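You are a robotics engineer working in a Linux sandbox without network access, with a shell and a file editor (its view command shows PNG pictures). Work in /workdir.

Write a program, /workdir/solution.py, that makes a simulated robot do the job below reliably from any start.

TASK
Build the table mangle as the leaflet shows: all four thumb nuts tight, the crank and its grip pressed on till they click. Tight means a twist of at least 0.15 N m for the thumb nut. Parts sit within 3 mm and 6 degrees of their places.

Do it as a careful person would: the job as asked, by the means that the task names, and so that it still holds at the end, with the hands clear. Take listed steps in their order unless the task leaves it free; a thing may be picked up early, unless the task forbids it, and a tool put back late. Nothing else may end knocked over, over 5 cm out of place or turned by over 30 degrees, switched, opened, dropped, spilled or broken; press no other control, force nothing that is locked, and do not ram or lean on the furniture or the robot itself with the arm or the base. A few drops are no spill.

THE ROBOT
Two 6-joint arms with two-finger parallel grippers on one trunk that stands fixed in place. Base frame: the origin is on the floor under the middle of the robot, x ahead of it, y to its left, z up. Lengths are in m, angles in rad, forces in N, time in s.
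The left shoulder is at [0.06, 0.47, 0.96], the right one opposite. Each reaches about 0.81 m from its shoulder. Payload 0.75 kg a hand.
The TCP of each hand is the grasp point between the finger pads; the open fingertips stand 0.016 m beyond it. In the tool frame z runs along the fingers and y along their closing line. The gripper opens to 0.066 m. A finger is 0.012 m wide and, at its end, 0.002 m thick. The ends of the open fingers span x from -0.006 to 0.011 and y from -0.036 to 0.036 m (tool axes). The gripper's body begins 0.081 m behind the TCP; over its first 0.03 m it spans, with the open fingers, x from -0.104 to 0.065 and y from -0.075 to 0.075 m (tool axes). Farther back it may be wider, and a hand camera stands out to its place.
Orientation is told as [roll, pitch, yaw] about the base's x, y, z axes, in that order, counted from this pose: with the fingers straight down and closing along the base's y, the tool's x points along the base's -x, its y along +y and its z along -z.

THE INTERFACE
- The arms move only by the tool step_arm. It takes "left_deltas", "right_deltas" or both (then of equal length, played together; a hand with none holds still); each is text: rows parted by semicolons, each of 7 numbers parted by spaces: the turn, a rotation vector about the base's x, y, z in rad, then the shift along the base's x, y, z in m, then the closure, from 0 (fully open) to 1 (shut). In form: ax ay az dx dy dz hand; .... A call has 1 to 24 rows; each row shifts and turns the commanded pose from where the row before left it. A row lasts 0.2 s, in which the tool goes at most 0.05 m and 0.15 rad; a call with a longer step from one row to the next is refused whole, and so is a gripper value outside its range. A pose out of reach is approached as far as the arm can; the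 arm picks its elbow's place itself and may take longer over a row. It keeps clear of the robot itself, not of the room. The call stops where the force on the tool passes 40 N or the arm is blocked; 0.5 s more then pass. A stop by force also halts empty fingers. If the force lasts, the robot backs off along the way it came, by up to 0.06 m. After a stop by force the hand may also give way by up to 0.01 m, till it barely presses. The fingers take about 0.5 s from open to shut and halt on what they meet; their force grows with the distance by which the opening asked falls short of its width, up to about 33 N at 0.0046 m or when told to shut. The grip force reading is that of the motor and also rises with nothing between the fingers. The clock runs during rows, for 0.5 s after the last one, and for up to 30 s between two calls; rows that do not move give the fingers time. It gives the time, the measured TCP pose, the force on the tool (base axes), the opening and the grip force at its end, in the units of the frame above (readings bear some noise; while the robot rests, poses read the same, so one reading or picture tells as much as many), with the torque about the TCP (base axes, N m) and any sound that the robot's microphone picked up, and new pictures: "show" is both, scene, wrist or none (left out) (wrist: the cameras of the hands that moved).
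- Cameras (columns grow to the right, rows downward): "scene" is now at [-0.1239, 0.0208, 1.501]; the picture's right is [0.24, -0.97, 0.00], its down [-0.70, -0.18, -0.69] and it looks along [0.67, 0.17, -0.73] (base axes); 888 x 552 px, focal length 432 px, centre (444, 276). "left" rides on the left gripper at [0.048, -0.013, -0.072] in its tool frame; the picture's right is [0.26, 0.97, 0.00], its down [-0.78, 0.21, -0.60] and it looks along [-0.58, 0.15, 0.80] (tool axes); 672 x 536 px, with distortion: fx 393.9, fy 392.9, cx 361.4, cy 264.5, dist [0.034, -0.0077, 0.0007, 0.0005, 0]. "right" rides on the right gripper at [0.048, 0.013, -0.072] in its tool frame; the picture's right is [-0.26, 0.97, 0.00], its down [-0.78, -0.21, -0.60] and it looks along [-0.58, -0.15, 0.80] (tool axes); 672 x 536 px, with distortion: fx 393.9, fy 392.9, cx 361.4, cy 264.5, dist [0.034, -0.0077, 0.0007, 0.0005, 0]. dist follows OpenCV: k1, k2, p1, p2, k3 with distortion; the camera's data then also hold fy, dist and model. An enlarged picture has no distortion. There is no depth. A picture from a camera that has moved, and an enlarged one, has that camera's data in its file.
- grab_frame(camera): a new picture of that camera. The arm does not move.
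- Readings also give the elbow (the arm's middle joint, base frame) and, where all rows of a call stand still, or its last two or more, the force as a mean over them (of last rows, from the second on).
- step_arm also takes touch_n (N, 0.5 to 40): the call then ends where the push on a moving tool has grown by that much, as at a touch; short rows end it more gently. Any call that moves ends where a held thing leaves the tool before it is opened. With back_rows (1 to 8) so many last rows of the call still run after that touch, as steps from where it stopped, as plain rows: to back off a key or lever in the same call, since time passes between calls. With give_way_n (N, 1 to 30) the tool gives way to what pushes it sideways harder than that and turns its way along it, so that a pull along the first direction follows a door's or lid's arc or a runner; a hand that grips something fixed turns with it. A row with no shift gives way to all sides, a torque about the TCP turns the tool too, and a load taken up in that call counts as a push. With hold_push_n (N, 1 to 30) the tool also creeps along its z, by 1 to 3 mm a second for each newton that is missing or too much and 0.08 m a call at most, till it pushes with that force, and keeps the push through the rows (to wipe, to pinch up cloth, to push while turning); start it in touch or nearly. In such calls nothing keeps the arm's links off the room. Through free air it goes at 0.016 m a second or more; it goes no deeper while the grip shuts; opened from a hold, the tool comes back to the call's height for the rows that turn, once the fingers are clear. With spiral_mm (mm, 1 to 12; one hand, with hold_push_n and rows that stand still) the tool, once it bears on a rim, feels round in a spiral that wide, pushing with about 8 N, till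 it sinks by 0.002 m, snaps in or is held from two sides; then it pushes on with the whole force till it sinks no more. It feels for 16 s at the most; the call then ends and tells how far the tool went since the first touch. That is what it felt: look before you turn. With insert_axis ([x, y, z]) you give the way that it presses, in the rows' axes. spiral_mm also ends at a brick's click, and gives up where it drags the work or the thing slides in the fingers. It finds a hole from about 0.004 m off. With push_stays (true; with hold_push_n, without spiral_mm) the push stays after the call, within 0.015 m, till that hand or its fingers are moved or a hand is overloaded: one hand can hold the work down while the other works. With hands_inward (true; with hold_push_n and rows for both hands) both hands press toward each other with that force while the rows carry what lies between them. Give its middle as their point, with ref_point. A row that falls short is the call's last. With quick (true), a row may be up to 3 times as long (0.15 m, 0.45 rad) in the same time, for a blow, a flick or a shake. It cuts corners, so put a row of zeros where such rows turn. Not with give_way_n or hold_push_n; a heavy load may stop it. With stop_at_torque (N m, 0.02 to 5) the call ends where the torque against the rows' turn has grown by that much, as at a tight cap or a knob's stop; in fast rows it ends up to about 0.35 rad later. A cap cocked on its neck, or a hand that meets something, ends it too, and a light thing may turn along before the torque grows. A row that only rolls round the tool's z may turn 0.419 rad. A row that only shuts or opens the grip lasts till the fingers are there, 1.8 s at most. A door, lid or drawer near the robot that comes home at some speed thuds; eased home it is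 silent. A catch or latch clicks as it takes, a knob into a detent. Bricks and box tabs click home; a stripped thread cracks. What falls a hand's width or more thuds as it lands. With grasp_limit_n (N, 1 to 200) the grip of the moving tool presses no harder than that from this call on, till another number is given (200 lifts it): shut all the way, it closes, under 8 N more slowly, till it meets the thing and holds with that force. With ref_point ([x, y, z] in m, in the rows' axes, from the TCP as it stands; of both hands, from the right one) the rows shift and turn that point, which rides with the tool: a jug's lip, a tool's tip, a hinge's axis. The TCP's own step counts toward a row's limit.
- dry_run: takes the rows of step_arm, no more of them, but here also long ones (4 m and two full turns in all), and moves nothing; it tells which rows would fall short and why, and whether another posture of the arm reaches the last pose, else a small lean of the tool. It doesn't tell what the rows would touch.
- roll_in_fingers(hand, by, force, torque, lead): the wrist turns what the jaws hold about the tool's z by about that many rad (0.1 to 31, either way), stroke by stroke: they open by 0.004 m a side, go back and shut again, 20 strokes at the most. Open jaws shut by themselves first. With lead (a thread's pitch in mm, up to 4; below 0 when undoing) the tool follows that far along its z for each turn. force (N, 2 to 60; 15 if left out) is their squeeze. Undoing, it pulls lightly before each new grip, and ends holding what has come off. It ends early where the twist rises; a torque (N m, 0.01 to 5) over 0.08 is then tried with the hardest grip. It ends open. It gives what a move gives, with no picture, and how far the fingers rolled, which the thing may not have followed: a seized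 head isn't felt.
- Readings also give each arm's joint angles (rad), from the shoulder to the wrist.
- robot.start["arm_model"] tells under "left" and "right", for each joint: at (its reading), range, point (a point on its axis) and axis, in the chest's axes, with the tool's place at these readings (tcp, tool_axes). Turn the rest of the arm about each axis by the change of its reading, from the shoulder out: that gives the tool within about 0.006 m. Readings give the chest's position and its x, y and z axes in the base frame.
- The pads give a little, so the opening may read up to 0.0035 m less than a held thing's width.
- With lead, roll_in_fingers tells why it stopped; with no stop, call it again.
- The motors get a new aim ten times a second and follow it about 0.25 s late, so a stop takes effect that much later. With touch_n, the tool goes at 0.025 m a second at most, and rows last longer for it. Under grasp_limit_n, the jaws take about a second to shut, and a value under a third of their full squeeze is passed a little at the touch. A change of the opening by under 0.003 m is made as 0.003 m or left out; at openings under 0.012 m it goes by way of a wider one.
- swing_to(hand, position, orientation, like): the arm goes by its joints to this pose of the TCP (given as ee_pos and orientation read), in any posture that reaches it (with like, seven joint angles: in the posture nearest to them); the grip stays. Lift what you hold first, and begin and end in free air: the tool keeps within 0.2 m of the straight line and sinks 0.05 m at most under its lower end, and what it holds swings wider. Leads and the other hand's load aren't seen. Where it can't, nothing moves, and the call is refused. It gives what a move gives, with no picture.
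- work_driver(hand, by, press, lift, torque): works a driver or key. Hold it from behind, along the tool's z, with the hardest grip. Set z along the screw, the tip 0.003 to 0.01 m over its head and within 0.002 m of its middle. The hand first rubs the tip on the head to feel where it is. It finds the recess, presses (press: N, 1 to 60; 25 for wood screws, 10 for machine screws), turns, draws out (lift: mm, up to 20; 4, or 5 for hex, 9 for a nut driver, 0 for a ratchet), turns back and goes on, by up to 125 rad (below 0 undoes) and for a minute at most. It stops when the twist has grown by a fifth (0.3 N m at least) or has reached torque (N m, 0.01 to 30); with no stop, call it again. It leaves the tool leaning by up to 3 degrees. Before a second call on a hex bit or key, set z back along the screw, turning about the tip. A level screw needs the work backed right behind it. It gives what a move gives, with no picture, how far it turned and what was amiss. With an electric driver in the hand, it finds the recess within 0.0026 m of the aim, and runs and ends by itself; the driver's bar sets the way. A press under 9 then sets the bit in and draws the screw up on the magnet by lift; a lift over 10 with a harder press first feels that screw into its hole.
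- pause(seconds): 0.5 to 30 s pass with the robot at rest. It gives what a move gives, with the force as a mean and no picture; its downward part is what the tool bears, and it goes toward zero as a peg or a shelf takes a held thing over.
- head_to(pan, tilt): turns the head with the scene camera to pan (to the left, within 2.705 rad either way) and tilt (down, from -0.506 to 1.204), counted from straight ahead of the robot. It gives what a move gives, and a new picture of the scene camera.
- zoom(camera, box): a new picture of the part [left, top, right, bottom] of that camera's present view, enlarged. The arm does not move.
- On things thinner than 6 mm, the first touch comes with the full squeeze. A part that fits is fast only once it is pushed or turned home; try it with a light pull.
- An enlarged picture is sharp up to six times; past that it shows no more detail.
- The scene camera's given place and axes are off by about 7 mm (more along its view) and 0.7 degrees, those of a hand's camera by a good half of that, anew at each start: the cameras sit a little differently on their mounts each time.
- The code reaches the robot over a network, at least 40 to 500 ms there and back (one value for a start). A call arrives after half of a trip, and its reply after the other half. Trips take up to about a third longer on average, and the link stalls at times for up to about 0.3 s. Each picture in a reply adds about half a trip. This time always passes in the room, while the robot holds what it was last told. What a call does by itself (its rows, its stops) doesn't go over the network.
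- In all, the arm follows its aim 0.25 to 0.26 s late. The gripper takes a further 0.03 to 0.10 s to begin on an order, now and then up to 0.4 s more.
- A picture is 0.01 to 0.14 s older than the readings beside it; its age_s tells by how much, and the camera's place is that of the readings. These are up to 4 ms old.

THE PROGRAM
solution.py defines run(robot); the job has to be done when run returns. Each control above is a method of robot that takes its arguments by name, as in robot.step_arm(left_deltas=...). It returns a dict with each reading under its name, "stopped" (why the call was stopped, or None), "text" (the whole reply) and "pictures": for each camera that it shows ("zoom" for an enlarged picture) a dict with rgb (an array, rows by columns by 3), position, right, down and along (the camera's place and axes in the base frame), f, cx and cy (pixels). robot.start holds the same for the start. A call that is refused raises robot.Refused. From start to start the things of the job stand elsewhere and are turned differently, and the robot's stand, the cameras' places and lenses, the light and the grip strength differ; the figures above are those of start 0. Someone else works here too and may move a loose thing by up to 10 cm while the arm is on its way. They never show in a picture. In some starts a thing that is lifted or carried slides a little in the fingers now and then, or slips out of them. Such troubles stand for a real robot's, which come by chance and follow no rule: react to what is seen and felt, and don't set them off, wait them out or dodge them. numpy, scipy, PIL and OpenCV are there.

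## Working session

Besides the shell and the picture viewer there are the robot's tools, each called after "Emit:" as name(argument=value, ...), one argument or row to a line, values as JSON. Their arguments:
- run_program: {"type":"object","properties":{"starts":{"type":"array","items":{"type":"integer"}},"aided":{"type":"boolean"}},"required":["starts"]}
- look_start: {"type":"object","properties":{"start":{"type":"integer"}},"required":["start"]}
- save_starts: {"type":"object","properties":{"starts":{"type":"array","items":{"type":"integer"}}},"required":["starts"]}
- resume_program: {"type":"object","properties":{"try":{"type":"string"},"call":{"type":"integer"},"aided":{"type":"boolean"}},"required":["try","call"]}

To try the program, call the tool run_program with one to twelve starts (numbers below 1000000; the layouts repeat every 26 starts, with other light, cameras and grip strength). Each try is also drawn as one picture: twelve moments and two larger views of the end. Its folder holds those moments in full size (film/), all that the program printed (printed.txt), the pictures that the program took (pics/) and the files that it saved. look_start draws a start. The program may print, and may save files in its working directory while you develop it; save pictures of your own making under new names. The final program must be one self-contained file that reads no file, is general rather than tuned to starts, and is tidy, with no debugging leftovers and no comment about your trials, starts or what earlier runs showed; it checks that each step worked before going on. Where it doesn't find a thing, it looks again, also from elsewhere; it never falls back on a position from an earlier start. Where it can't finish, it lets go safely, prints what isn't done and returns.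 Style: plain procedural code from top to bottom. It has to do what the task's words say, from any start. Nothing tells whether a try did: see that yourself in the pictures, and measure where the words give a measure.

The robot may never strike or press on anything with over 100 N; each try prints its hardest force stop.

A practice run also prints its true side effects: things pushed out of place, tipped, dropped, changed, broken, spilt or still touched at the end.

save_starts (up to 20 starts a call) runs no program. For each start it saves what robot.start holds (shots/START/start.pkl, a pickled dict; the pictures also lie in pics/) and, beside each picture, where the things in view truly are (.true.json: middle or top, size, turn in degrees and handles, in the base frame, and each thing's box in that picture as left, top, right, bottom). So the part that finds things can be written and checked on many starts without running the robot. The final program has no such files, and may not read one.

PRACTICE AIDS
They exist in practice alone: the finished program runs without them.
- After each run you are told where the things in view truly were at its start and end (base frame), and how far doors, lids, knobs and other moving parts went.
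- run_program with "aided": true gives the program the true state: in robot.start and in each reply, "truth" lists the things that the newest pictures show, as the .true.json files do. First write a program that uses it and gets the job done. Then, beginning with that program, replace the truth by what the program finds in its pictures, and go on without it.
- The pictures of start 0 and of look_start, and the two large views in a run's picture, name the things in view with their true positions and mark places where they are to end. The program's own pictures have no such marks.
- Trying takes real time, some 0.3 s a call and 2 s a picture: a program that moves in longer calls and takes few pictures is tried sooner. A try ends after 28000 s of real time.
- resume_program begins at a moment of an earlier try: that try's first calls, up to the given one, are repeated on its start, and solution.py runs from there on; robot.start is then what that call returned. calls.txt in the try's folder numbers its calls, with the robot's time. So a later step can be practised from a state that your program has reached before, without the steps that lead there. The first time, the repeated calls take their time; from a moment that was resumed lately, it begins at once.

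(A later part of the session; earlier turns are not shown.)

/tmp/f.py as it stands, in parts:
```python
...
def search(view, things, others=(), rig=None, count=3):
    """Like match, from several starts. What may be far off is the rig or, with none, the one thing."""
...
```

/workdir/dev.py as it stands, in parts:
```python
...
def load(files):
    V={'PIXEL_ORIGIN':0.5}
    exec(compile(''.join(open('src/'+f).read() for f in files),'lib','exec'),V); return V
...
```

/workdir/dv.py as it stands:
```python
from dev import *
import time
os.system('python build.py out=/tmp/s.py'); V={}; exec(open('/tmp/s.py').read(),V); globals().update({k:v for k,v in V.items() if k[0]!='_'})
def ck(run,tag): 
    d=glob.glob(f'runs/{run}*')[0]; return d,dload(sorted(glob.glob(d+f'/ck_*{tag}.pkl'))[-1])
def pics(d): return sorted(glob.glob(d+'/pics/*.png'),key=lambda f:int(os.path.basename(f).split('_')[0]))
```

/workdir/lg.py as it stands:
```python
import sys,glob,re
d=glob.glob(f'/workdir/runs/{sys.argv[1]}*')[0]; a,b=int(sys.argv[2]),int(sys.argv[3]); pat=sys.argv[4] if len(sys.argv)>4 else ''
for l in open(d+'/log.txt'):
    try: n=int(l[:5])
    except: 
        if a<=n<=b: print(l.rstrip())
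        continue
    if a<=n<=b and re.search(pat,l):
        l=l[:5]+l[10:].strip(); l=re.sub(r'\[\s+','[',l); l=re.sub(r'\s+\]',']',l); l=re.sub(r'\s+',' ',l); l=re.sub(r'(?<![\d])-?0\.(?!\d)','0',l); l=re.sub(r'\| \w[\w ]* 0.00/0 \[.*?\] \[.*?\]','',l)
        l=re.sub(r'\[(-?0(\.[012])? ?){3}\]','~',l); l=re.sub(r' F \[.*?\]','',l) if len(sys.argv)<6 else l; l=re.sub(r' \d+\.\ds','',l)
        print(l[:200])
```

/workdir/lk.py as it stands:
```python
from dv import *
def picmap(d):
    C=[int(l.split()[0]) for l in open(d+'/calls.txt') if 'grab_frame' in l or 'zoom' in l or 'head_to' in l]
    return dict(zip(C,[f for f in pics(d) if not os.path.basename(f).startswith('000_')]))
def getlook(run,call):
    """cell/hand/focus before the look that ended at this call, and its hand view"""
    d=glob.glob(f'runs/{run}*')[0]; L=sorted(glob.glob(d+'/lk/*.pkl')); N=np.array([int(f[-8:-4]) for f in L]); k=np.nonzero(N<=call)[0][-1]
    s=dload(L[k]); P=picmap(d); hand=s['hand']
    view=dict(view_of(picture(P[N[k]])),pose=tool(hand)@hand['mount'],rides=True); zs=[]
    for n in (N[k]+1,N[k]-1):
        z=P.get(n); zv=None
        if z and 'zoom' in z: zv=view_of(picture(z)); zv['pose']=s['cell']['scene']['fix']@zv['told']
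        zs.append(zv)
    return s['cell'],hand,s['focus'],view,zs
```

View /workdir/pics/m.png

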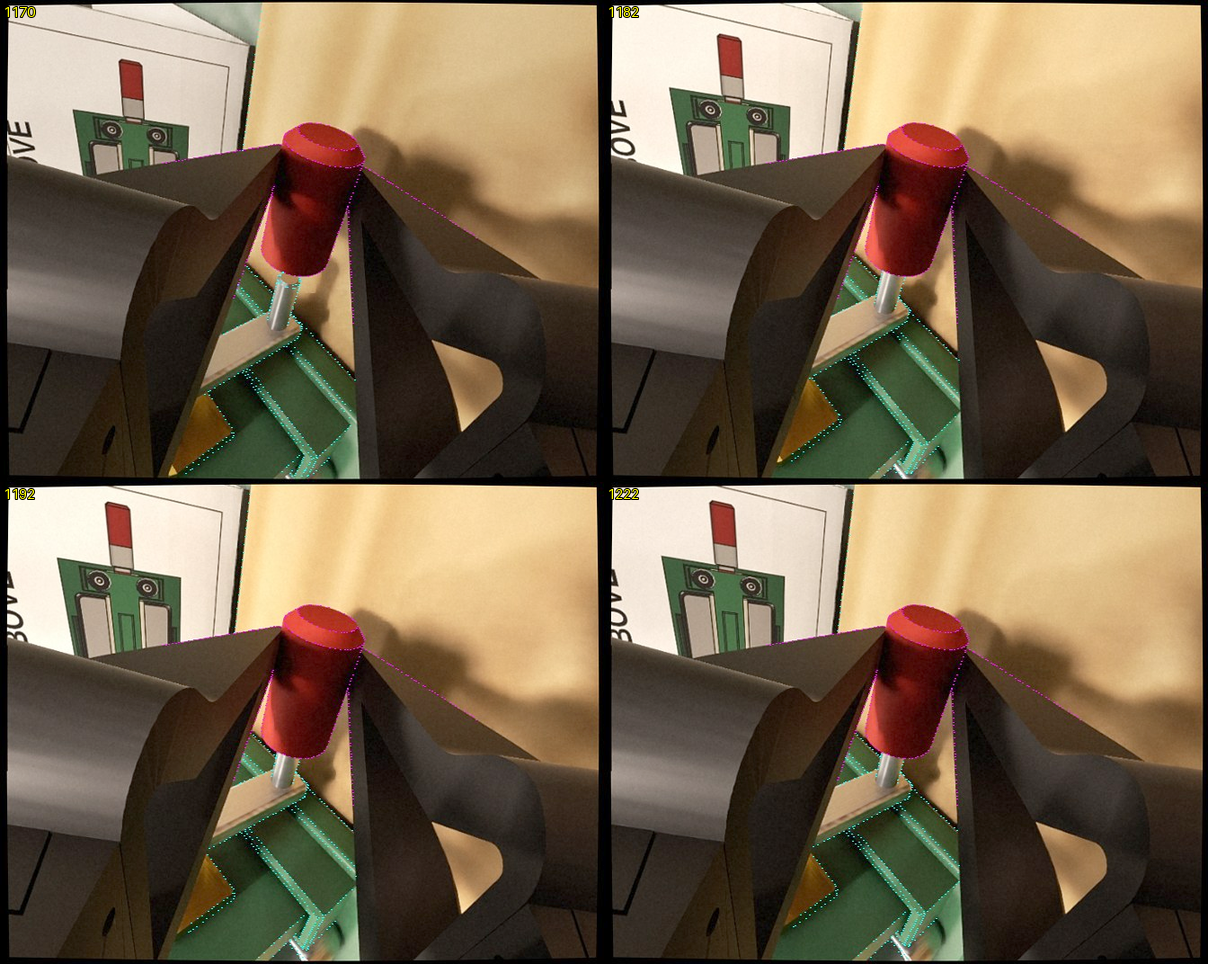

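```bash
cd /workdir && python - <<'E'
import re,glob
def tr(run,lo=0):
    cur=[];out=[]
    for l in open(f'runs/{run}/log.txt'):
        if 'EASE_ON' in l: cur=[]
        m=re.search(r'creep \S+ \[(.*?)\]',l)
        if m: cur.append([float(v) for v in m.group(1).split()])
        if 'STEP 17' in l: out.append('--grip')
        if 'ease_on =' in l:
            d=24.3 if '--grip' in out else 18
            sel=[c for c in cur if -d-1.5<c[1]<-d+6][:8]
            out.append(l.split()[0]+' '+l.split()[-1][0]+' '+' '.join('(%.1f %.1f %.1f)'%(c[0],c[1]+d,c[2]) for c in sel))
    print(run); print('\n'.join(out))
for r in ('039_start327','039_start320','039_start332'): tr(r)
E
grep -n "grip\|PIN" src/20_models.py src/25_parts.py | cut -c1-260
```

```text
039_start327
1054 T (0.3 -0.7 0.2) (0.5 0.0 -0.4) (0.3 1.0 -0.2) (0.8 1.7 0.1) (1.2 2.0 0.0) (1.6 3.1 -1.2) (2.8 3.6 -2.0) (3.0 4.1 -2.2)
1098 T (0.2 -1.1 -0.3) (0.2 1.2 0.4) (0.9 1.7 -0.0) (0.9 3.0 -0.2) (1.0 4.7 0.0)
--grip
1189 F (-0.2 -0.9 0.5) (0.0 0.6 -0.5) (-0.6 2.0 -0.6) (-1.1 2.0 -0.7) (-1.7 2.3 -0.4) (-1.3 2.4 0.0)
1219 F (-0.4 -0.3 -0.3) (-0.1 0.4 -0.2) (0.1 1.3 -0.3) (-0.4 2.5 -0.7) (-0.7 2.6 -0.7) (-1.1 2.7 -0.6) (-1.4 2.9 -0.4)
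1247 F (-1.0 -1.0 -1.1) (-1.3 0.0 -1.1) (-1.4 1.0 -0.9) (-1.6 1.1 -1.1) (-1.6 1.1 -1.1) (-1.9 1.0 -0.7)
1278 F (-0.3 -1.4 -0.6) (1.0 -0.2 0.4) (1.4 0.4 1.1) (1.2 1.9 1.1) (1.3 1.8 1.2) (1.2 1.7 1.4) (0.7 1.5 1.6)
1310 F (-1.8 -0.4 1.0) (-1.6 0.6 1.3) (-2.0 1.6 1.2) (-2.1 1.5 1.3) (-2.4 1.4 1.6) (-2.6 1.2 1.8)
1338 F (0.2 -0.5 -0.7) (0.2 0.9 -0.6) (-0.1 1.9 -0.8) (-0.4 2.1 -0.5) (-0.6 2.4 -0.5) (-0.8 2.5 -0.6) (-0.9 2.3 -0.4)
1367 F (0.5 0.0 1.0) (-0.0 1.1 1.8) (-0.2 1.5 1.2) (-0.7 1.6 1.3) (-0.8 1.7 1.3)
1398 F (-1.1 -1.1 0.3) (-0.2 -0.2 0.3) (0.5 1.4 0.1) (0.3 2.3 0.3) (-0.4 2.5 0.2) (-0.9 2.6 0.2) (-1.1 2.7 0.2)
1423 F (-0.1 -0.6 0.9) (-0.2 -0.3 0.9) (0.4 0.4 1.0) (-0.3 1.4 0.7) (-1.3 1.8 1.0) (-1.7 1.8 0.9)
1453 F (1.1 -1.4 1.3) (0.3 -0.5 1.0) (-0.3 0.6 1.1) (0.1 1.2 1.1) (-0.8 2.0 1.1) (-1.2 1.8 1.1) (-1.4 1.9 1.3)
1482 F (0.5 -0.2 0.8) (0.2 1.1 0.5) (0.1 2.0 0.2) (0.4 2.2 0.4) (-0.0 2.1 0.4) (-0.3 2.3 0.3)
1509 F (-2.5 0.3 0.0) (-2.1 1.5 0.1) (-2.0 1.7 0.1) (-2.2 1.6 0.5) (-2.0 1.5 0.7) (-2.0 1.6 0.8)
1536 F (0.0 -1.3 -0.6) (-0.1 0.2 -0.9) (0.3 0.4 -0.7) (0.1 2.0 -0.9) (-0.4 2.5 -0.6) (-0.9 2.6 -0.6) (-1.1 2.5 -0.6)
1564 F (-0.1 -0.4 1.5) (-0.7 0.6 0.9) (-0.1 1.9 0.8) (-0.7 2.0 0.7) (-0.7 1.9 0.9) (-0.8 2.4 0.7) (-1.3 2.3 0.8)
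1597 F (-0.8 -0.5 0.6) (0.1 1.4 0.5) (-0.3 2.4 0.1) (-0.6 2.4 -0.0) (-0.3 2.6 -0.0) (-0.6 2.7 0.0) (-0.9 2.7 -0.1)
1623 F (-0.4 -1.1 0.3) (-0.3 0.8 0.2) (-0.1 2.6 0.1) (-0.5 2.6 0.2) (-0.6 2.5 0.2) (-1.2 2.6 0.1)
1651 F (-0.9 1.7 0.1) (-0.6 1.9 0.3) (-0.7 2.6 0.1) (-1.0 2.8 0.2) (-1.7 2.7 0.2) (-2.1 2.8 0.0) (-2.3 3.1 0.2)
1678 F (-0.4 -0.6 -1.1) (0.3 -0.1 0.8) (0.2 1.0 0.8) (0.2 2.2 0.7) (-0.8 3.1 -0.2) (-1.0 2.9 0.1) (-1.0 2.9 0.0) (-1.2 3.1 -0.1)
1706 F (-2.1 0.1 -0.6) (-0.8 1.1 -0.1) (-1.0 1.3 -0.2) (-1.4 2.2 -0.3) (-1.7 2.4 -0.2) (-2.6 2.8 -0.0) (-3.0 2.8 0.2)
1736 F (-0.8 -1.2 -0.3) (-1.1 -0.1 0.4) (-0.4 1.8 -0.0) (-0.6 2.0 -0.0) (-0.9 2.3 0.2) (-1.1 2.3 0.2) (-1.5 2.5 0.1)
1762 F (-0.2 -0.9 0.9) (-0.8 0.6 1.6) (-0.2 1.8 1.2) (-0.4 1.6 1.1) (-0.7 1.8 0.9) (-0.8 1.8 1.1)
1830 F (-0.3 -0.8 0.1) (-0.0 0.5 0.5) (-0.3 1.4 0.6) (-0.7 1.6 1.0) (-0.4 1.6 0.9) (-1.0 2.0 0.9)
1867 T (0.1 -0.9 1.8) (-0.6 0.0 1.5) (-0.9 1.5 0.3) (-1.1 2.7 0.1) (-1.6 3.2 0.2) (-0.8 5.0 0.2)
039_start320
1224 F (0.0 -1.1 -0.9) (-0.5 0.0 0.1) (-0.2 0.6 0.3) (-0.6 1.8 1.2) (-0.6 1.9 1.2) (-0.6 2.0 1.4)
1270 T (-0.1 -1.2 0.2) (0.0 0.9 1.1) (0.2 0.9 1.4) (0.6 1.6 1.4) (-0.2 3.4 1.3) (-0.0 4.3 1.3)
--grip
1377 T (-0.1 -1.4 -0.2) (-0.1 0.0 -0.4) (-0.9 1.3 -0.1) (-0.4 2.1 -0.2) (0.2 2.8 -0.4) (0.4 4.4 -0.2)
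039_start332
1350 T (1.3 -1.0 0.7) (0.3 0.3 0.6) (0.3 0.4 0.6) (-0.2 2.5 0.8) (0.3 3.2 1.0) (0.4 4.9 1.2)
--grip
1453 T (-0.4 -0.7 0.5) (0.4 0.7 0.4) (0.2 1.7 0.5) (0.2 2.9 0.4) (0.6 3.6 0.2) (1.0 4.7 0.0)
src/20_models.py:7:PIN = np.array([0, -21.7, -50.1])
src/20_models.py:25:    return shape([rod(11, (-22, 0), Y), block(span(6.6), (-21.7, -14.2), (-58, -6), foot=0.7, corner=0.7), rod(4, (-46, -21.7), Y, PIN * Z, (0.6, 0)), *more],
src/20_models.py:81:    "grip": shape([rod(11, (-40.3, 0), Y, bevels=(3.05, 0))], [hole(5.2, (0, 0, 0), Y)], spacing=0.7),
src/20_models.py:82:    "crank with grip": crank(rod(11, (-41, -1), Y, PIN, (3, 0))),
src/25_parts.py:53:        + around(Y, [PIN - 9.3 * Y], 8, 1.5, 2.5) + [((0, -18, -22), X, 13.2, 2, 2), ((0, -18, -24), Y, 7.3, 3, 2)]),
src/25_parts.py:54:    "grip": dict(
```

```bash
cd /workdir && python lg.py 039_start332 1102 1200 "" F | cut -c1-175 | head -100
```

```text
1102 move l 3 by [-5.5 6.8 31.8] miss [-0.7 1. -3.8] F [7.3, -8.6, 2.1]
1102 screw_on = True
1102 fit_part = True
1102 === STEP 15 ('thumb nut', (1, -1)) real 3528 cpu 234
1102 plan thumb nut [-129.2 -363.2 0.4] [-0.4 0.2 2.5] right cost 6.5 n1 w22 z@pick [-6. 6. -5.] z@stop [4. 8. -5.] goal
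1102 PICK
1102 REACH_FOR
1104 move l 39 by [-233.8 659.9 75.6] miss [0.7 -0.3 2.] F [0.3, 0.9, -0.3]
1105 fingers 66.0 -> 65.9 0.0
1107 move r 28 by [65.3 210. -272.6] miss [0.4 -0.8 -1.2] F [0.7, 0.6, -2.5]
1107 CONFIRM
1108 look r [-2.8 -1.1 2.7] [1.6 0.8 0.5] | thumb nut 0.75/92 [-0.5 -1.1 0] [0.1 -0.1 -0.5]
1108 confirm = True
1109 fingers 35.6 -> 35.8 0.1
1110 move r 5 by [-16.8 17.4 -16.] miss [0.1 1. -0.5] F [5.7, 0.4, -4.4]
1111 look r [-1. 0.2 -0.1] ~ | thumb nut 0.62/79 ~ [0 0.1 -0.5]
1112 move r 3 by [-9.4 7.9 -7.3] miss [-1.3 -0.8 0.4] F [-1.2, 0.8, -3.6]
1113 look r [3.3 -5.9 -0.4] [0.1 0.3 0.6] | thumb nut 0.46/80 ~ ~
1115 settle [-2.6 6.4 0 0 -0.1 -0.2] -> 0.4 in 2
1116 look r [-0.1 0.3 0.1] ~ | thumb nut 0.43/84 ~ ~
1116 reach_for = True
1117 fingers 0.0 -> 20.2 32.8
1118 move r 8 by [0 0 45.] miss [2. 0 0.7] F [5.1, 0.7, -2.3]
1119 look r [-0.7 0.3 1.1] ~ | held 0.67/81 [3.2 0.1 -5.2] [0.6 0.3 -0.8]
1119 pick = True
1119 plan thumb nut [-123.2 -367.4 46.7] [-0.2 -1.1 1.2] None
1119 SET_ASIDE
1119 PUT_DOWN
1120 move r 4 by [-81.7 22.3 -1.6] miss [0.4 0.6 -1.3] F [2.6, -1.3, -1.9]
1121 look r [-2.2 -0.2 1.] [0.4 0.1 0.1] | held 0.61/81 ~ ~
1122 move r 5 by [1.5 -1.7 -36.1] miss [-0.7 -0.2 0] F [0.2, -1.4, -0.6]
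1123 look r [-0.3 -0.1 -0.4] [0.4 0.4 0] | held 0.62/84 ~ [-0.4 -0.2 -0.2]
1123 settle [1. -0.1 -0.8 -0.2 -0.4 -0.1] -> 1.3 in 0
1124 move r 3 by [0.8 -0.1 -8.9] miss [-0.3 0.1 1.8] F [0.8, -1.1, 1.0] C
1126 fingers 35.6 -> 36.2 0.0
1127 move r 3 by [7.6 -7. 6.1] miss [0.8 0.2 -0.6] F [1.9, -0.8, -3.5]
1128 move r 3 by [20.8 -19.3 16.9] miss [-0.5 0.2 0.1] F [-2.4, 0.6, -1.0]
1128 plan thumb nut [-205.5 -345. 0.2] [-0.2 -1.1 1.2] right cost 7.6 n1 w22 z@pick [-7. 4. -5.] z@stop [4. 8. -5.] goal
1128 STUDY
1128 SCOUT
1130 move r 36 by [-103.7 85.5 89.1] miss [-1.9 -1.5 1.7] F [-4.1, -6.1, -3.2]
1131 fingers 66.0 -> 65.9 0.0
1132 look r [3.6 -1.8 0.2] [-0.2 -0.5 0.2]
1132 scout = dict
1132 SCOUT
1133 move r 17 by [52.4 -80.3 -25.5] miss [1.8 2.1 0.8] F [0.9, 2.1, -0.7]
1134 look r [0 -0.8 1.4] [0.1 0.3 0.3]
1134 scout = dict
1134 SCOUT
1135 move r 10 by [57.8 -11.7 -13.6] miss [-1.2 -2. -0.8] F [2.8, 1.5, -2.0]
1136 look r [-0.3 -0.1 -0.1] [0.2 -0.3 -0.1]
1136 scout = dict
1136 found thumb nut [-205.8 -341.3 0] [0 0 0.8] r0.71
1136 find missing []
1136 plan thumb nut [-205.8 -341.3 0] [0 0 0.8] right cost 7.3 n1 w22 z@pick [-6. 6. -5.] z@stop [4. 8. -5.] goal
1136 PICK
1136 REACH_FOR
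1137 fingers 66.0 -> 65.9 0.1
1138 move r 14 by [-5. 2.4 -52.6] miss [0.6 0 -0.4] F [-0.1, 0.3, -2.5]
1138 CONFIRM
1139 look r [-2. -4.1 0.6] [1.5 1.2 0.5] | thumb nut 0.69/91 [-0.8 -2.3 0] ~
1139 confirm = True
1140 fingers 35.6 -> 35.8 0.1
1141 move r 5 by [-16.9 18.4 -14.5] miss [0.5 0.2 -0.1] F [0.7, -0.9, -2.1]
1142 look r [-0.5 -0.8 0.1] ~ | thumb nut 0.65/70 [0.1 -0.4 0.1] [0.1 0.1 -0.4]
1143 move r 3 by [-10.1 9.4 -7.8] miss [-0.5 -0.2 -0.4] F [2.4, 0.2, -3.2]
1144 look r [0.1 -0.4 -0.2] ~ | thumb nut 0.57/84 [0.1 -0.3 0.1] [-0.1 0 1.]
1144 reach_for = True
1145 fingers 0.0 -> 20.2 33.3
1146 move r 8 by [0 0 45.] miss [1.3 -0.2 0.8] F [4.8, 2.9, -2.4]
1147 look r [-0.9 0.9 0] ~ | held 0.61/77 [0.9 0 -1.3] [-0.1 0.5 0.1]
1147 pick = True
1147 plan thumb nut [-204.3 -344.5 45.3] [-0.8 -0.7 1.2] right cost 14.5 n1 w22 z@pick [-6. 6. -5.] z@stop [4. 7. -5.] goal
1147 FIT_PART
1147 INSERT
1149 move r 43 by [165.8 438.6 153.7] miss [-3.9 1.2 -3.7] F [-9.0, -18.4, -5.1]
1150 look r [-2.4 2.3 -4.5] [-0.4 -0.8 -0.5] | held 0.74/76 ~ [0.1 -0.3 0] | frame 0.47/89 ~ ~ | top bar 0.70/289 ~ [-0.2 0.3 0.2]
1150 OFFER
1151 move r 2 by [4.3 -6.4 -4.1] miss [1. -0.3 0.3] F [5.5, 12.6, 0.3]
1152 look r [-0.5 0.1 -1.] ~ | held 0.75/76 ~ ~ | frame 0.54/96 ~ ~ | top bar 0.71/321 ~ ~
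1152 LINE_UP
1152 line_up = True
1153 move r 2 by [-0.4 0.6 -8.4] miss [0.2 -0.7 -3.5] F [-12.4, -25.7, -5.7]
1154 look r [-0.3 0.4 0.1] ~ | held 0.69/77 ~ ~ | frame 0.60/105 [-0.2 -0.1 0.3] ~ | top bar 0.66/308 [0.3 0.1 -0.3] ~
1154 LINE_UP
1159 settle [0 0.5 1.2 0.1 -0.1 0] -> 1.1 in 5
1160 look r [-0.1 -0.4 -0.7] ~ | held 0.70/78 ~ ~ | frame 0.60/108 ~ ~ | top bar 0.66/308 ~ ~
1161 STOPPED step_arm stopped in row 4 (right hand): the force on the tool passed its limit at 40 N (the readings are from after the stop); the commanded pose is now the measu
1163 settle [-0.2 0.2 1.2 -0.1 -0.1 -0.1] -> 0.6 in 3
1164 look r [0.6 0.7 0.2] ~ | held 0.71/79 ~ ~ | frame 0.62/119 ~ ~ | top bar 0.67/312 ~ ~
1168 STOPPED step_arm stopped in row 4 (right hand): the force on the tool passed its limit at 40 N (the readings are from after the stop); the commanded pose is now the measu
1170 settle [-0.6 -1.1 -0.4 -0.2 0.2 -0.1] -> 4.0 in 6
1171 look r [0 0.1 -0.3] ~ | held 0.72/78 ~ [-0.1 -0.7 0] | frame 0.61/76 ~ ~ | top bar 0.71/314 ~ ~
1174 settle [-1.8 -2.6 -2.9 -0.8 0.4 -0.1] -> 0.6 in 3
1175 look r [-0.2 0.3 -0.3] ~ | held 0.73/78 ~ [0.1 -0.6 -0.1] | frame 0.60/120 ~ ~ | top bar 0.67/314 ~ ~
1175 line_up = True
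1175 offer = True
1175 SLIDE_IN
1176 move r 3 by [0.5 -0.3 -6.3] miss [0.7 -0.7 10.5] F [-8.3, -13.5, -4.3] C
1178 look r [0 0.2 0.3] ~ | held 0.73/78 ~ [0 -0.4 0] | frame 0.64/88 ~ ~ | top bar 0.68/329 ~ ~
```

```bash
cd /workdir && python lg.py 039_start327 1012 1111 "" F | cut -c1-150 | awk 'NR>14' | head -90
```

```text
1023 EASE_ON
1025 creep 0.7 [-1.8 -29.8 -0.8] [-0.4 0 1.] [-9. -14. 5.]
1026 creep 0.6 [-0.5 -30.1 -0.5] [-0.3 0 0.5] [-8. -16. 5.]
1027 creep 1.2 [0 -28.6 2.] [-0.1 0 0.4] [-12. -17. 5.]
1028 creep 0.5 [0.5 -28. 3.2] [0 0 0.4] [-11. -16. 8.]
1029 creep 0.1 [0.6 -27.8 2.7] [0 0 0.4] [-10. -18. 8.]
1030 creep 0.1 [0.1 -27. 1.9] [0.1 0 0.3] [-8. -14. 8.]
1031 creep 0.5 [-0.2 -26.6 -0.3] [0 0 0.4] [-12. -17. 8.]
1032 creep 1.2 [0.1 -25.7 0] [0.3 0 0.3] [-12. -18. 6.]
1033 creep 1.2 [0.8 -24.6 0] [0.2 0 0.3] [-12. -18. 7.]
1034 creep 1.2 [0.4 -23.7 0.1] [0.2 0 0.3] [-11. -18. 8.]
1036 look r [-0.4 0.4 -0.7] ~ | held 0.59/581 ~ ~ | drive rol 0.69/235 ~ ~
1037 creep 1.2 [0.3 -22. -1.1] [0.2 0 -0.3] [-10. -17. 6.]
1038 creep 1.1 [0.2 -21.3 -0.5] ~ [-11. -18. 7.]
1039 creep 1.2 [0.3 -20.1 0.5] ~ [-12. -18. 8.]
1041 look r [-0.3 0.1 -0.5] ~ | held 0.57/583 ~ ~ | drive rol 0.72/228 ~ ~
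1042 creep 1.2 [0.3 -18.7 0.2] ~ [-10. -19. 7.]
1043 creep 1.2 [0.5 -18. -0.4] ~ [-10. -19. 7.]
1044 creep 1.2 [0.3 -17. -0.2] [0.2 0 -0.3] [-10. -17. 8.]
1045 creep 1.2 [0.8 -16.3 0.1] ~ [-13. -21. 9.]
1046 creep 1.2 [1.2 -16. 0] ~ [-15. -27. 10.]
1047 creep 1.2 [1.6 -14.9 -1.2] [0.1 0 -0.3] [-15. -28. 11.]
1048 creep 1.2 [2.8 -14.4 -2.] [0.2 0 -0.5] [-12. -28. 11.]
1049 creep 1.2 [3. -13.9 -2.2] [0.2 0 -0.6] [-12. -27. 11.]
1050 creep 2.3 [2.3 -9.8 -1.6] [0.3 0 -0.6] [-10. -20. 7.]
1051 STOPPED step_arm stopped in row 1 (right hand): the force on the tool passed its limit at 40 N (the readings are from after the stop); the comman
1051 creep 2.3 [3.3 -9.2 -1.8] [0.4 0 -0.6] [-5. -7. 2.]
1052 creep 2.3 [3.3 -9.1 -1.7] [0.4 0 -0.6] [-14. -26. 10.]
1053 STOPPED step_arm stopped in row 1 (right hand): the force on the tool passed its limit at 40 N (the readings are from after the stop); the comman
1053 creep 2.3 [3.5 -8. -2.1] [0.1 0 -0.5] [-4. -4. 2.]
1054 creep 2.3 [3.6 -8. -2.] [0 0 -0.4] [-9. -19. 7.]
1054 ease_on = True
1055 push 4 [1.4 -145.4 76.5] [-2. -8. -8.]
1056 push 8 [1.3 -145.5 76.8] [-1. -13. -8.]
1057 push 12 [1.6 -145. 77.2] [-4. -22. -7.]
1060 look r [-1.7 -0.4 0.3] ~ | held 0.59/535 [-3.8 0 -3.4] [-0.4 9.9 0.5] | drive rol 0.77/199 [0.1 0.7 0] [-0.3 0 -0.1]
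1061 move r 5 by [0 -16.8 0] miss [2.9 2.3 15.] F [5.2, 9.9, -5.1] C
1063 move r 3 by [-3.4 -1.9 -14.5] miss [-1.9 0.2 0.3] F [-1.1, -2.9, -0.6]
1063 move r 4 by [-6.9 -4.7 -12.7] miss [-1.9 0.2 0.3] F [-1.1, -2.9, -0.6]
1065 look r [-0.7 -0.2 0.1] [-0.3 0 0.3] | held 0.56/551 ~ ~ | drive rol 0.70/255 ~ ~
1065 LINE_UP
1068 settle [1.3 0.1 -0.9 0.4 -0.3 -0.1] -> 1.2 in 3
1070 look r [-0.5 -0.2 -0.1] ~ | held 0.57/534 ~ ~ | drive rol 0.70/251 ~ ~
1070 line_up = True
1070 EASE_ON
1072 creep 1.0 [-0.9 -31.3 -0.3] [-1.4 0 -0.4] [-2. -10. 9.]
1073 creep 1.3 [-0.3 -31. -0.2] [-1.2 0 -0.5] [-3. -10. 11.]
1074 creep 1.3 [0.2 -29.8 0.4] [-1. 0 -0.6] [-4. -13. 11.]
1075 creep 1.3 [0.3 -29. 0.9] [-0.9 0 -0.4] [-3. -13. 11.]
1076 creep 1.3 [-0.2 -27.7 0.7] [-0.9 0 -0.4] [-2. -13. 12.]
1077 creep 1.3 [-0.2 -25.8 0.9] [-0.7 0 -0.5] [-3. -14. 10.]
1078 creep 1.3 [0 -24.7 0.5] [-0.3 0 -0.4] [-1. -12. 11.]
1079 creep 1.2 [0.5 -23.2 0.5] [-0.2 0 -0.3] [-2. -14. 10.]
1081 look r [-1.2 0.8 -0.9] ~ | held 0.56/544 ~ ~ | drive rol 0.73/239 ~ ~
1082 creep 1.2 [-0.3 -20.6 -1.] [-0.3 0 -0.4] [-2. -12. 9.]
1084 look r ~ ~ | held 0.54/535 ~ ~ | drive rol 0.73/232 ~ ~
1085 creep 1.2 [0.3 -20.6 -0.1] [-0.2 0 -0.6] [-2. -9. 11.]
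1086 creep 1.2 [0.2 -20.1 -0.5] [-0.3 0 -0.4] [-3. -12. 11.]
1087 creep 1.2 [0.2 -19.1 -0.3] [-0.2 0 -0.3] [-4. -11. 12.]
1088 creep 1.2 [0.2 -16.8 0.4] [0.3 0 -0.4] [-1. -13. 12.]
1089 creep 1.2 [0.9 -16.3 0] [0.3 0 -0.3] [-1. -14. 11.]
1090 creep 1.2 [0.9 -15. -0.2] [0.3 0 -0.4] [-1. -13. 12.]
1091 creep 1.2 [1. -13.3 0] [0.6 0 -0.3] [0 -10. 10.]
1092 creep 2.3 [1.4 -11.7 0.2] [0.8 0 -0.4] [-2. -14. 11.]
1093 creep 2.3 [1.4 -9.4 0.2] [0.9 0 -0.4] [-2. -12. 11.]
1094 creep 2.3 [2.1 -7. 0.7] [1.3 0 -0.4] [1. -13. 12.]
1095 creep 2.3 [2.3 -4.3 0.5] [1.6 0 -0.6] [0 -14. 11.]
1096 creep 2.3 [2.1 -2. 0.7] [1.6 0 -0.6] [0 -13. 13.]
1097 creep 2.3 [3.1 -1.2 0] [1.6 0 -0.5] [0 -16. 15.]
1098 creep 2.3 [3.6 0.2 -0.2] [1.4 0 -0.6] [-2. -20. 20.]
1098 ease_on = True
1099 push 4 [0.7 -134.5 79.] [0 3. -10.]
1100 push 8 [0.6 -134.6 79.] [3. -4. -7.]
1101 push 12 [0.5 -134.4 79.5] [2. -7. -5.]
1104 look r [-2.4 0 -0.6] [-0.2 -0.2 -0.4] | held 0.51/530 [-0.1 0.3 -0.1] [0.4 0 0.2] | drive rol 0.78/172 [0.3 0.6 0] ~
1104 push_on = True
1104 insert = True
1106 fingers 36.0 -> 36.1 0.5
1106 SCOUT
1107 STOPPED step_arm stopped in row 4 (right hand): the force on the tool passed its limit at 40 N (the readings are from after the stop); the comman
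1108 move r 38 by [-20.4 -104.4 25.9] miss [17.2 101.2 -17.3] F [-1.1, -5.9, 6.2]
1109 fingers 66.0 -> 66.0 0.0
1110 look r [-0.8 0.7 0.2] ~
1110 scout = dict
1111 swing 117.5 -> -71.8 0.35 hub [1.3 -111.9 76.3] base [0.6 0.3 0] ~
1111 PRESS_HOME
1111 stance ('left', array([6., 7., -5.]), array([-5., 7., 4.]))
```

```bash
cd /workdir && sed -n '1104,1109p' runs/039_start327/calls.txt | cut -c1-330; sed -n 1,60p src/devtail.py | cut -c1-230; python - <<'E'
import pickle
s=pickle.load(open([f for f in __import__('glob').glob('/workdir/shots/*/start.pkl')][0],'rb'))
print(s['arm_model']['right']['range'])
E
```

```text
1104 2277.0 s zoom
1105 2278.5 s step_arm
1106 2279.8 s step_arm
1107 2282.0 s step_arm
1108 2283.2 s step_arm
1109 2284.5 s step_arm


# ================= DEV ONLY =================
import pickle, time, traceback, copy
from PIL import Image, ImageDraw
np.set_printoptions(precision=1, suppress=True, linewidth=220)
DEV = {"calls": 0, "time": 0, "depth": 0, "moves": [], "n": 0, "last": None, "t0": time.time()}
def dlog(*a):
    with open("log.txt", "a") as f: print("%4d %4.0f %s" % (DEV["calls"], DEV["time"], " " * DEV["depth"]), *a, file=f)
class Counted:
    def __init__(s, robot): s.r, s.start, s.Refused = robot, robot.start, robot.Refused
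    def __getattr__(s, name):
        def call(**kw):
            if time.time() - DEV["t0"] > DEV_CAP: raise RuntimeError("time cap")
            r = getattr(s.r, name)(**kw); DEV["calls"] += 1; DEV["time"] = r.get("time", DEV["time"]); DEV["last"] = r
            if r.get("stopped"): dlog("STOPPED", name, r["stopped"])
            extra = [l for l in r.get("text", "").split("\n") if l and not l.startswith(("time", "left", "right", "chest", "head pan", "stopped", "stops so far"))]
            if extra and name not in ("grab_frame", "zoom"): dlog("TEXT", name, " | ".join(extra)[:400])
            return r
        return call
def strip(cell):
    shapes = {id(v): k for k, v in SHAPES.items()}
    class P(pickle.Pickler):
        def persistent_id(s, o): return shapes.get(id(o)) if isinstance(o, dict) else "robot" if isinstance(o, Counted) else None
    return P
def dsave(cell, tag, **more):
    with open("ck_%04d_%s.pkl" % (DEV["calls"], tag), "wb") as f: strip(cell)(f).dump(dict(more, cell=cell, calls=DEV["calls"]))
def dload(path, robot=None):
    class U(pickle.Unpickler):
        def persistent_load(s, k): return robot if k == "robot" else SHAPES[k]
    return U(open(path, "rb")).load()
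def mm(v): return np.round(np.asarray(v) * 1000, 1)
def pstr(T): return "%s %s" % (mm(T[:3, 3]), np.round(turn_vector(T[:3, :3]) / DEG, 1))
def wrap(name, before=None, after=None):
    inner = globals()[name]
    def outer(*a, **k):
        c = before(*a, **k) if before else None
        DEV["depth"] += 1; t = time.process_time()
        try: r = inner(*a, **k)
        finally: DEV["depth"] -= 1
        if after: after(r, c, time.process_time() - t, *a, **k)
        return r
    globals()[name] = outer
def draw(view, things, others, name):
    im = Image.fromarray(view["rgb"]); d = ImageDraw.Draw(im); pts, _, _, own = visible_edges(view, things, others, 5.0)
    for (u, v), o in zip(project(view, pts)[0], own): d.point([(u + .5, v + .5), (u + 1.5, v + .5)], fill=(255, 0, 255) if things[o].get("rides") else (0, 255, 255))
    im.save(name, quality=88)
def _look(r, c, t, cell, hand, focus=()):
    if r is None: return dlog("look", hand["side"], "LOST")
    s = step_of(tool(hand) @ inverse(c[0]), c[0][:3, 3]); held = hand["held"]; txt = ""
    if held:
        g = step_of(hand["grasp"] @ inverse(c[1]), carry(c[1], held["shape"]["middle"])); txt = "| held %.2f/%d %s %s" % (held["score"], held["count"], mm(g[:3]), g[3:] / DEG)
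    for f, p in zip(focus, c[2]):
        g = step_of(f["pose"] @ inverse(p), middle_of(f)); txt += " | %s %.2f/%d %s %s" % (f["name"][:9], f["score"], f["count"], mm(g[:3]), g[3:] / DEG)
    dlog("look", hand["side"][0], "%.1fs" % t, mm(s[:3]), s[3:] / DEG, txt)
    os.makedirs("ov", exist_ok=True); draw(r, cell["things"] + bodies(hand, T=tool(hand))[:2], screens_of(cell, hand), "ov/%04d.jpg" % DEV["calls"])
def _prelook(cell, hand, focus):
    os.makedirs("lk", exist_ok=True)
    with open("lk/%04d.pkl" % (DEV["calls"] + 1), "wb") as f: strip(cell)(f).dump(dict(cell=cell, hand=hand, focus=focus))
wrap("pressing_stance", None, lambda r, c, t, cell, part: dlog("stance", r[0] and (r[0]["side"], np.round(r[1][:, 2] * 10), np.round(r[1][:, 0] * 10))))
[[-3.05433, 3.05433], [-1.81514, 1.22173], [0.0, 0.0], [0.03491, 3.10669], [-3.05433, 3.05433], [-1.8326, 2.19911], [-3.05433, 3.05433]]
```

```bash
cd /workdir && cat w39.py | head -20 | cut -c1-200; cat dev.py | head -30 | cut -c1-200; ls runs/039_start327/lk | awk '$1>"1055" && $1<"1115"' | tr '\n' ' '
```

```text
from lk import *
import sys
def replay(run,call):
    cell,hand,focus,view,zs=getlook(run,call)
    V['hand_view']=lambda c,h: view; V['scene_view']=lambda *a: zs[0]; V['dlog']=lambda *a: print(call,*a); V['_prelook']=lambda *a: None; V['draw']=lambda *a: None
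    return cell,hand,focus,V['look'](cell,hand,focus)
if __name__=="__main__":
  for c in sys.argv[2:]: replay(sys.argv[1],int(c))
import json,glob,pickle,sys,os
import numpy as np
from PIL import Image,ImageDraw
np.set_printoptions(precision=2,suppress=True,linewidth=200)
def load(files):
    V={'PIXEL_ORIGIN':0.5}
    exec(compile(''.join(open('src/'+f).read() for f in files),'lib','exec'),V); return V
def picture(f):
    p=json.load(open(f[:-4]+'.json')); p['rgb']=np.asarray(Image.open(f).convert('RGB')); return p
def overlay(V,view,group,others=(),s=1,crop=None,gap=3,col=(0,255,255)):
    im=Image.fromarray(view['rgb']); 
    pts=V['visible_edges'](view,group,others,gap)[0]; uv=V['project'](view,pts)[0]
    if crop=='auto' and len(uv): crop=(*(uv.min(0)-20).astype(int),*(uv.max(0)+20).astype(int))
    if crop is not None and crop!='auto': im=im.crop(crop); uv=uv-crop[:2]
    if s>20: s=s/max(im.size)
    im=im.resize((int(im.width*s),int(im.height*s)),Image.BICUBIC); d=ImageDraw.Draw(im)
    for u,v in (uv+.5)*s-.5: d.rectangle((u,v,u+0.9,v+0.9),fill=col)
    return im
def sheet(ims,out='pics/m.png',cols=3,labels=None):
    w=max(i.width for i in ims); h=max(i.height for i in ims)
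    W=Image.new('RGB',(cols*w,h*((len(ims)+cols-1)//cols)))
    for k,i in enumerate(ims):
        i=i.copy()
        if labels: ImageDraw.Draw(i).text((3,3),str(labels[k]),fill=(255,255,0),font_size=14,stroke_width=1,stroke_fill=(0,0,0))
        W.paste(i,(k%cols*w,k//cols*h))
    W.save(out)
1059.pkl 1064.pkl 1069.pkl 1080.pkl 1083.pkl 1103.pkl 1110.pkl 
```

```bash
cd /workdir && cat lk.py | cut -c1-220; python - <<'E'
from lk import *
for c in (1059,1069,1083,1103):
    cell,hand,focus,view,zs=getlook('039_start327',c)
    T=V['tool'](hand)
    print(c,np.round(hand['q'],2),V['joints_for'](hand,T)[1], [ (np.round(V['joints_for'](hand,V['backed'](T,d))[0],2)) for d in (0.004,0.045)])
for c in (1150,1164,1178):
    cell,hand,focus,view,zs=getlook('039_start332',c)
    T=V['tool'](hand)
    print(c,np.round(hand['q'],2),V['joints_for'](hand,T)[1])
E
rm -rf ov lk log.txt
```

```text
from dv import *
def picmap(d):
    C=[int(l.split()[0]) for l in open(d+'/calls.txt') if 'grab_frame' in l or 'zoom' in l or 'head_to' in l]
    return dict(zip(C,[f for f in pics(d) if not os.path.basename(f).startswith('000_')]))
def getlook(run,call):
    """cell/hand/focus before the look that ended at this call, and its hand view"""
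    d=glob.glob(f'runs/{run}*')[0]; L=sorted(glob.glob(d+'/lk/*.pkl')); N=np.array([int(f[-8:-4]) for f in L]); k=np.nonzero(N<=call)[0][-1]
    s=dload(L[k]); P=picmap(d); hand=s['hand']
    view=dict(view_of(picture(P[N[k]])),pose=tool(hand)@hand['mount'],rides=True); zs=[]
    for n in (N[k]+1,N[k]-1):
        z=P.get(n); zv=None
        if z and 'zoom' in z: zv=view_of(picture(z)); zv['pose']=s['cell']['scene']['fix']@zv['told']
        zs.append(zv)
    return s['cell'],hand,s['focus'],view,zs
1059 [0.9 1.1 1.  2.2 0.3 0. ] 0.04583365844021969 [array([ 0.9,  1.1,  1. ,  2.3,  0.3, -0. ]), array([ 0.9,  0.9,  1.3,  2.5,  0.4, -0.2])]
1069 [0.9 1.  1.1 2.2 0.1 0.1] 0.060560097968641036 [array([0.9, 1. , 1.1, 2.3, 0.1, 0. ]), array([ 0.9,  0.8,  1.4,  2.7,  0.2, -0.3])]
1083 [1.  1.  1.  2.2 0.1 0.1] 0.0529254676552664 [array([1. , 1. , 1.1, 2.3, 0.1, 0. ]), array([ 1. ,  0.9,  1.3,  2.7,  0.2, -0.4])]
1103 [1.  1.1 0.9 2.1 0.  0.2] 0.03686947025095677 [array([ 1. ,  1.1,  0.9,  2.4,  0.1, -0.1]), array([ 1. ,  0.9,  1.2,  2.9,  0.2, -0.6])]
1150 [ 1.1  1.   0.6 -0.2  0.5  0.2] 0.014298460053888573
1164 [ 1.1  1.   0.7 -0.1  0.4  0.1] 0.019878276783551807
1178 [ 1.1  1.   0.7 -0.1  0.4  0.1] 0.019270105260886794
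```

```bash
cd /workdir && python lg.py 039_start336 389 474 "" F | cut -c1-165 | head -75; python - <<'E'
import re,glob
for f in sorted(glob.glob('/workdir/runs/03[6-9]_*/log.txt')):
    cur=[];d=18;out=[]
    for l in open(f):
        if 'STEP 17' in l: d=24.3
        if 'STEP 16' in l: d=18
        if 'EASE_ON' in l: cur=[]
        m=re.search(r'creep \S+ \[(.*?)\]',l)
        if m: cur.append([float(v) for v in m.group(1).split()])
        if 'ease_on = True' in l:
            c=[c for c in cur if c[1]+d>4][0]
            out.append('%s%.1f/%.0f'%('g' if d>20 else 'c',(c[0]**2+c[2]**2)**.5,cur[-1][1]+d))
    print(f[14:26],' '.join(out))
E
```

```text
 389 look l [0.4 0.2 0.2] ~ | lower bea 0.75/64 [-0.2 0.4 -0.3] ~
 389 seated True [-0.4 95.8 52.1] ~ seat [-0.2 95.4 52.4] ~
 389 fit_part = True
 389 === STEP 5 ('drive roller', 0) real 970 cpu 107
 389 plan drive roller [-191.6 0.1 23.9] ~ left cost 0.4 n1 w40 z@pick [0 0 -10.] z@stop [7. 0 -7.] goal
 389 PICK
 389 REACH_FOR
 390 fingers 66.0 -> 66.0 0.1
 392 move l 26 by [-158.5 -98.1 -71.9] miss [-1.1 1.2 1.5] F [-7.9, 7.8, -2.5]
 392 CONFIRM
 394 look l [1.6 2.6 -1.3] [-0.4 -1.3 -0.4] | drive rol 0.75/557 ~ ~
 394 confirm = True
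 395 fingers 54.0 -> 54.1 0.1
 396 move l 5 by [0.3 -3.5 -28.9] miss [-0.2 -0.2 -0.9] F [-5.0, 4.8, -1.8]
 398 look l [-0.4 0.2 -0.2] ~ | drive rol 0.76/570 ~ ~
 399 move l 3 by [0.7 0.1 -14.9] miss [0.1 -0.4 -1.1] F [-0.4, 0.0, -1.2]
 401 look l ~ ~ | drive rol 0.77/555 ~ ~
 403 settle [0.1 0.6 1.2 0 0 0.1] -> 0.4 in 2
 403 reach_for = True
 404 fingers 0.0 -> 39.4 31.2
 405 move l 8 by [0 0 45.] miss [-0.6 2. -5.7] F [6.4, -5.3, -5.6]
 407 look l [0.8 0.3 0.2] [0.1 -0.1 0.3] | held 0.79/594 ~ [-0.1 -0.4 0.1]
 407 pick = True
 407 plan drive roller [-191.6 2.7 63.8] [0.4 0.4 0.3] left cost 0.5 n1 w40 z@pick [0 0 -10.] z@stop [7. 0 -7.] goal
 407 FIT_PART
 407 INSERT
 408 move l 18 by [183. -2.4 124.1] miss [-0.1 -0.7 -0.4] F [-13.1, 13.9, -8.5]
 410 look l [2. -4.3 3.4] [0.4 1.4 1.1] | held 0.77/280 [-0.4 0 0.1] ~ | frame 0.64/304 [-0.3 0.1 0] ~ | frame 0.61/247 [-0.3 0 -0.1] [0 -0.3 0.1]
 410 OFFER
 411 STOPPED step_arm stopped in row 4 (left hand): the force on the tool passed its limit at 40 N (the readings are from after the stop); the commanded pose is now 
 412 move l 3 by [-1.8 6.4 -16.2] miss [-0.7 -0.5 -16.5] F [-15.1, 16.3, -5.8]
 414 look l [-2.1 -1. 2.9] [0.7 -1.3 0.2] | held 0.67/270 ~ [-0.5 0.2 -0.1] | frame 0.67/262 ~ ~ | frame 0.53/163 ~ ~
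 414 LINE_UP
 417 STOPPED step_arm stopped in row 3 (left hand): the force on the tool passed its limit at 40 N (the readings are from after the stop); the commanded pose is now 
 419 settle [3.3 1.1 4.2 -2.9 -0.7 -1.4] -> 3.1 in 5
 421 look l [-0.3 0.6 -1.2] ~ | held 0.73/277 [-0.3 0 0.1] [-0.5 0.1 0] | frame 0.69/274 ~ ~ | frame 0.59/181 ~ ~
 421 line_up = True
 422 STOPPED step_arm stopped in row 3 (left hand): the force on the tool passed its limit at 40 N (the readings are from after the stop); the commanded pose is now 
 425 look l ~ ~ | held 0.70/280 ~ [-0.3 0 0] | frame 0.66/275 ~ ~ | frame 0.56/186 ~ ~
 425 LINE_UP
 430 settle [1.3 0 1.6 -0.3 -0.7 -0.8] -> 0.5 in 5
 432 look l [-0.1 0 0.3] ~ | held 0.72/293 ~ [-0.3 0 0] | frame 0.69/285 ~ ~ | frame 0.59/197 ~ ~
 432 line_up = True
 432 offer = True
 432 SLIDE_IN
 433 move l 5 by [0.2 0.1 -11.5] miss [1.3 2.3 3.] F [-8.4, 6.4, -7.9] C
 436 look l [0.3 0.3 0.1] ~ | held 0.73/288 ~ ~ | frame 0.68/273 ~ ~ | frame 0.54/180 ~ ~
 437 move l 21 by [-2.8 -2.5 -2.3] miss [2.2 1.6 4.2] F [9.4, -7.8, -3.5] C
 437 rub [2.2 1.7 90.5]
 438 move l 4 by [-2.2 -1.6 -7.4] miss [1.3 0.7 3.7] F [1.1, -1.3, -5.8] C
 441 look l [-0.5 0.1 -0.3] ~ | held 0.67/291 ~ ~ | frame 0.68/278 ~ ~ | frame 0.55/181 ~ ~
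 441 slide_to 84.0 True [1.8 1.1 87.]
 442 move l 13 by [-1.7 -1. -62.9] miss [0.3 1.2 4.2] F [-11.2, 8.8, -7.0] C
 445 look l [0.2 -2.3 0.1] [-0.2 -0.9 -0.8] | held 0.63/234 [0.5 0 -1.] [0 0.5 0] | frame 0.72/301 ~ ~ | frame 0.46/47 ~ ~
 446 move l 21 by [0 -0.4 -2.3] miss [0.1 1. 1.9] F [-0.7, 0.4, -7.3] C
 446 rub [0.2 1.1 28.5]
 447 move l 2 by [-0.1 -1.1 -5.4] miss [0.7 1.2 5.1] F [-3.3, 3.7, -6.7] C
 450 look l [-0.1 -0.3 -0.2] ~ | held 0.71/234 [0.2 0 0.9] [0 -0.9 0] | frame 0.77/284 ~ ~ | frame 0.46/47 ~ ~
 450 slide_to 24.0 True [1.5 1.5 27.5]
 450 LINE_UP
 452 settle [-1.5 -1.5 -1. 1.2 1.8 0.8] -> 0.8 in 2
 454 look l [0.7 0.3 0.3] ~ | held 0.74/218 ~ ~ | frame 0.73/267 ~ ~ | frame 0.59/49 ~ ~
 457 settle [-0.9 -0.6 0.1 0.8 0.7 0.2] -> 0.7 in 3
 459 look l [0.4 -0.2 0.1] ~ | held 0.76/230 ~ ~ | frame 0.77/270 ~ ~ | frame 0.51/46 ~ ~
 459 line_up = True
 460 move l 6 by [-0.7 0.1 -26.6] miss [0.5 1.6 1.8] F [-7.1, 8.3, -4.9] C
 463 look l [0 -0.6 0.1] ~ | held 0.76/215 ~ [0 -0.3 0] | frame 0.75/345 ~ ~ | frame 0.73/78 ~ ~
 463 slide_to -1.5 True [0.4 1.3 0.4]
 463 slide_in = True
 463 insert = True
 465 fingers 54.0 -> 54.6 0.1
 466 move l 3 by [-8.3 -0.2 8.7] miss [2.1 0.5 9.1] F [3.0, -2.3, -1.0]
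 467 move l 3 by [-23.3 -0.4 23.4] miss [1.8 -1.5 0.1] F [10.1, -10.5, -0.8]
 469 look l [0.3 -0.9 1.1] [0 -0.3 0.1] | drive rol 0.78/221 [0.2 1. 0] [0 0 -0.3]
 472 move l 46 by [-382.7 570.2 189.3] miss [-1.2 -1. 3.1] F [-0.4, -2.0, -3.9]
036_start1/l 
037_start1/l 
038_start286 c0.4/9 c1.8/8 c0.6/7 c0.6/10 c0.3/8 c0.0/18 g0.3/8
038_start289 c0.9/7 c0.8/9 c0.9/8 c0.6/8 c0.8/8 c0.4/17 g0.6/10 g0.7/8 g0.6/9 g0.3/8 g0.4/9 g0.4/25
038_start292 c0.1/7 c0.6/17 g0.9/10 g0.4/7 g0.3/8 g0.8/8 g0.0/10 g0.5/22
038_start300 c2.1/8 c0.6/10 c0.2/8 c0.9/10 c0.7/19 g0.3/7 g0.1/9 g0.6/9 g0.3/23
039_start320 c1.3/18 g0.4/21
039_start327 c3.7/10 c1.0/18 g0.8/23
039_start332 c1.3/17 g1.0/23
039_start336 
```

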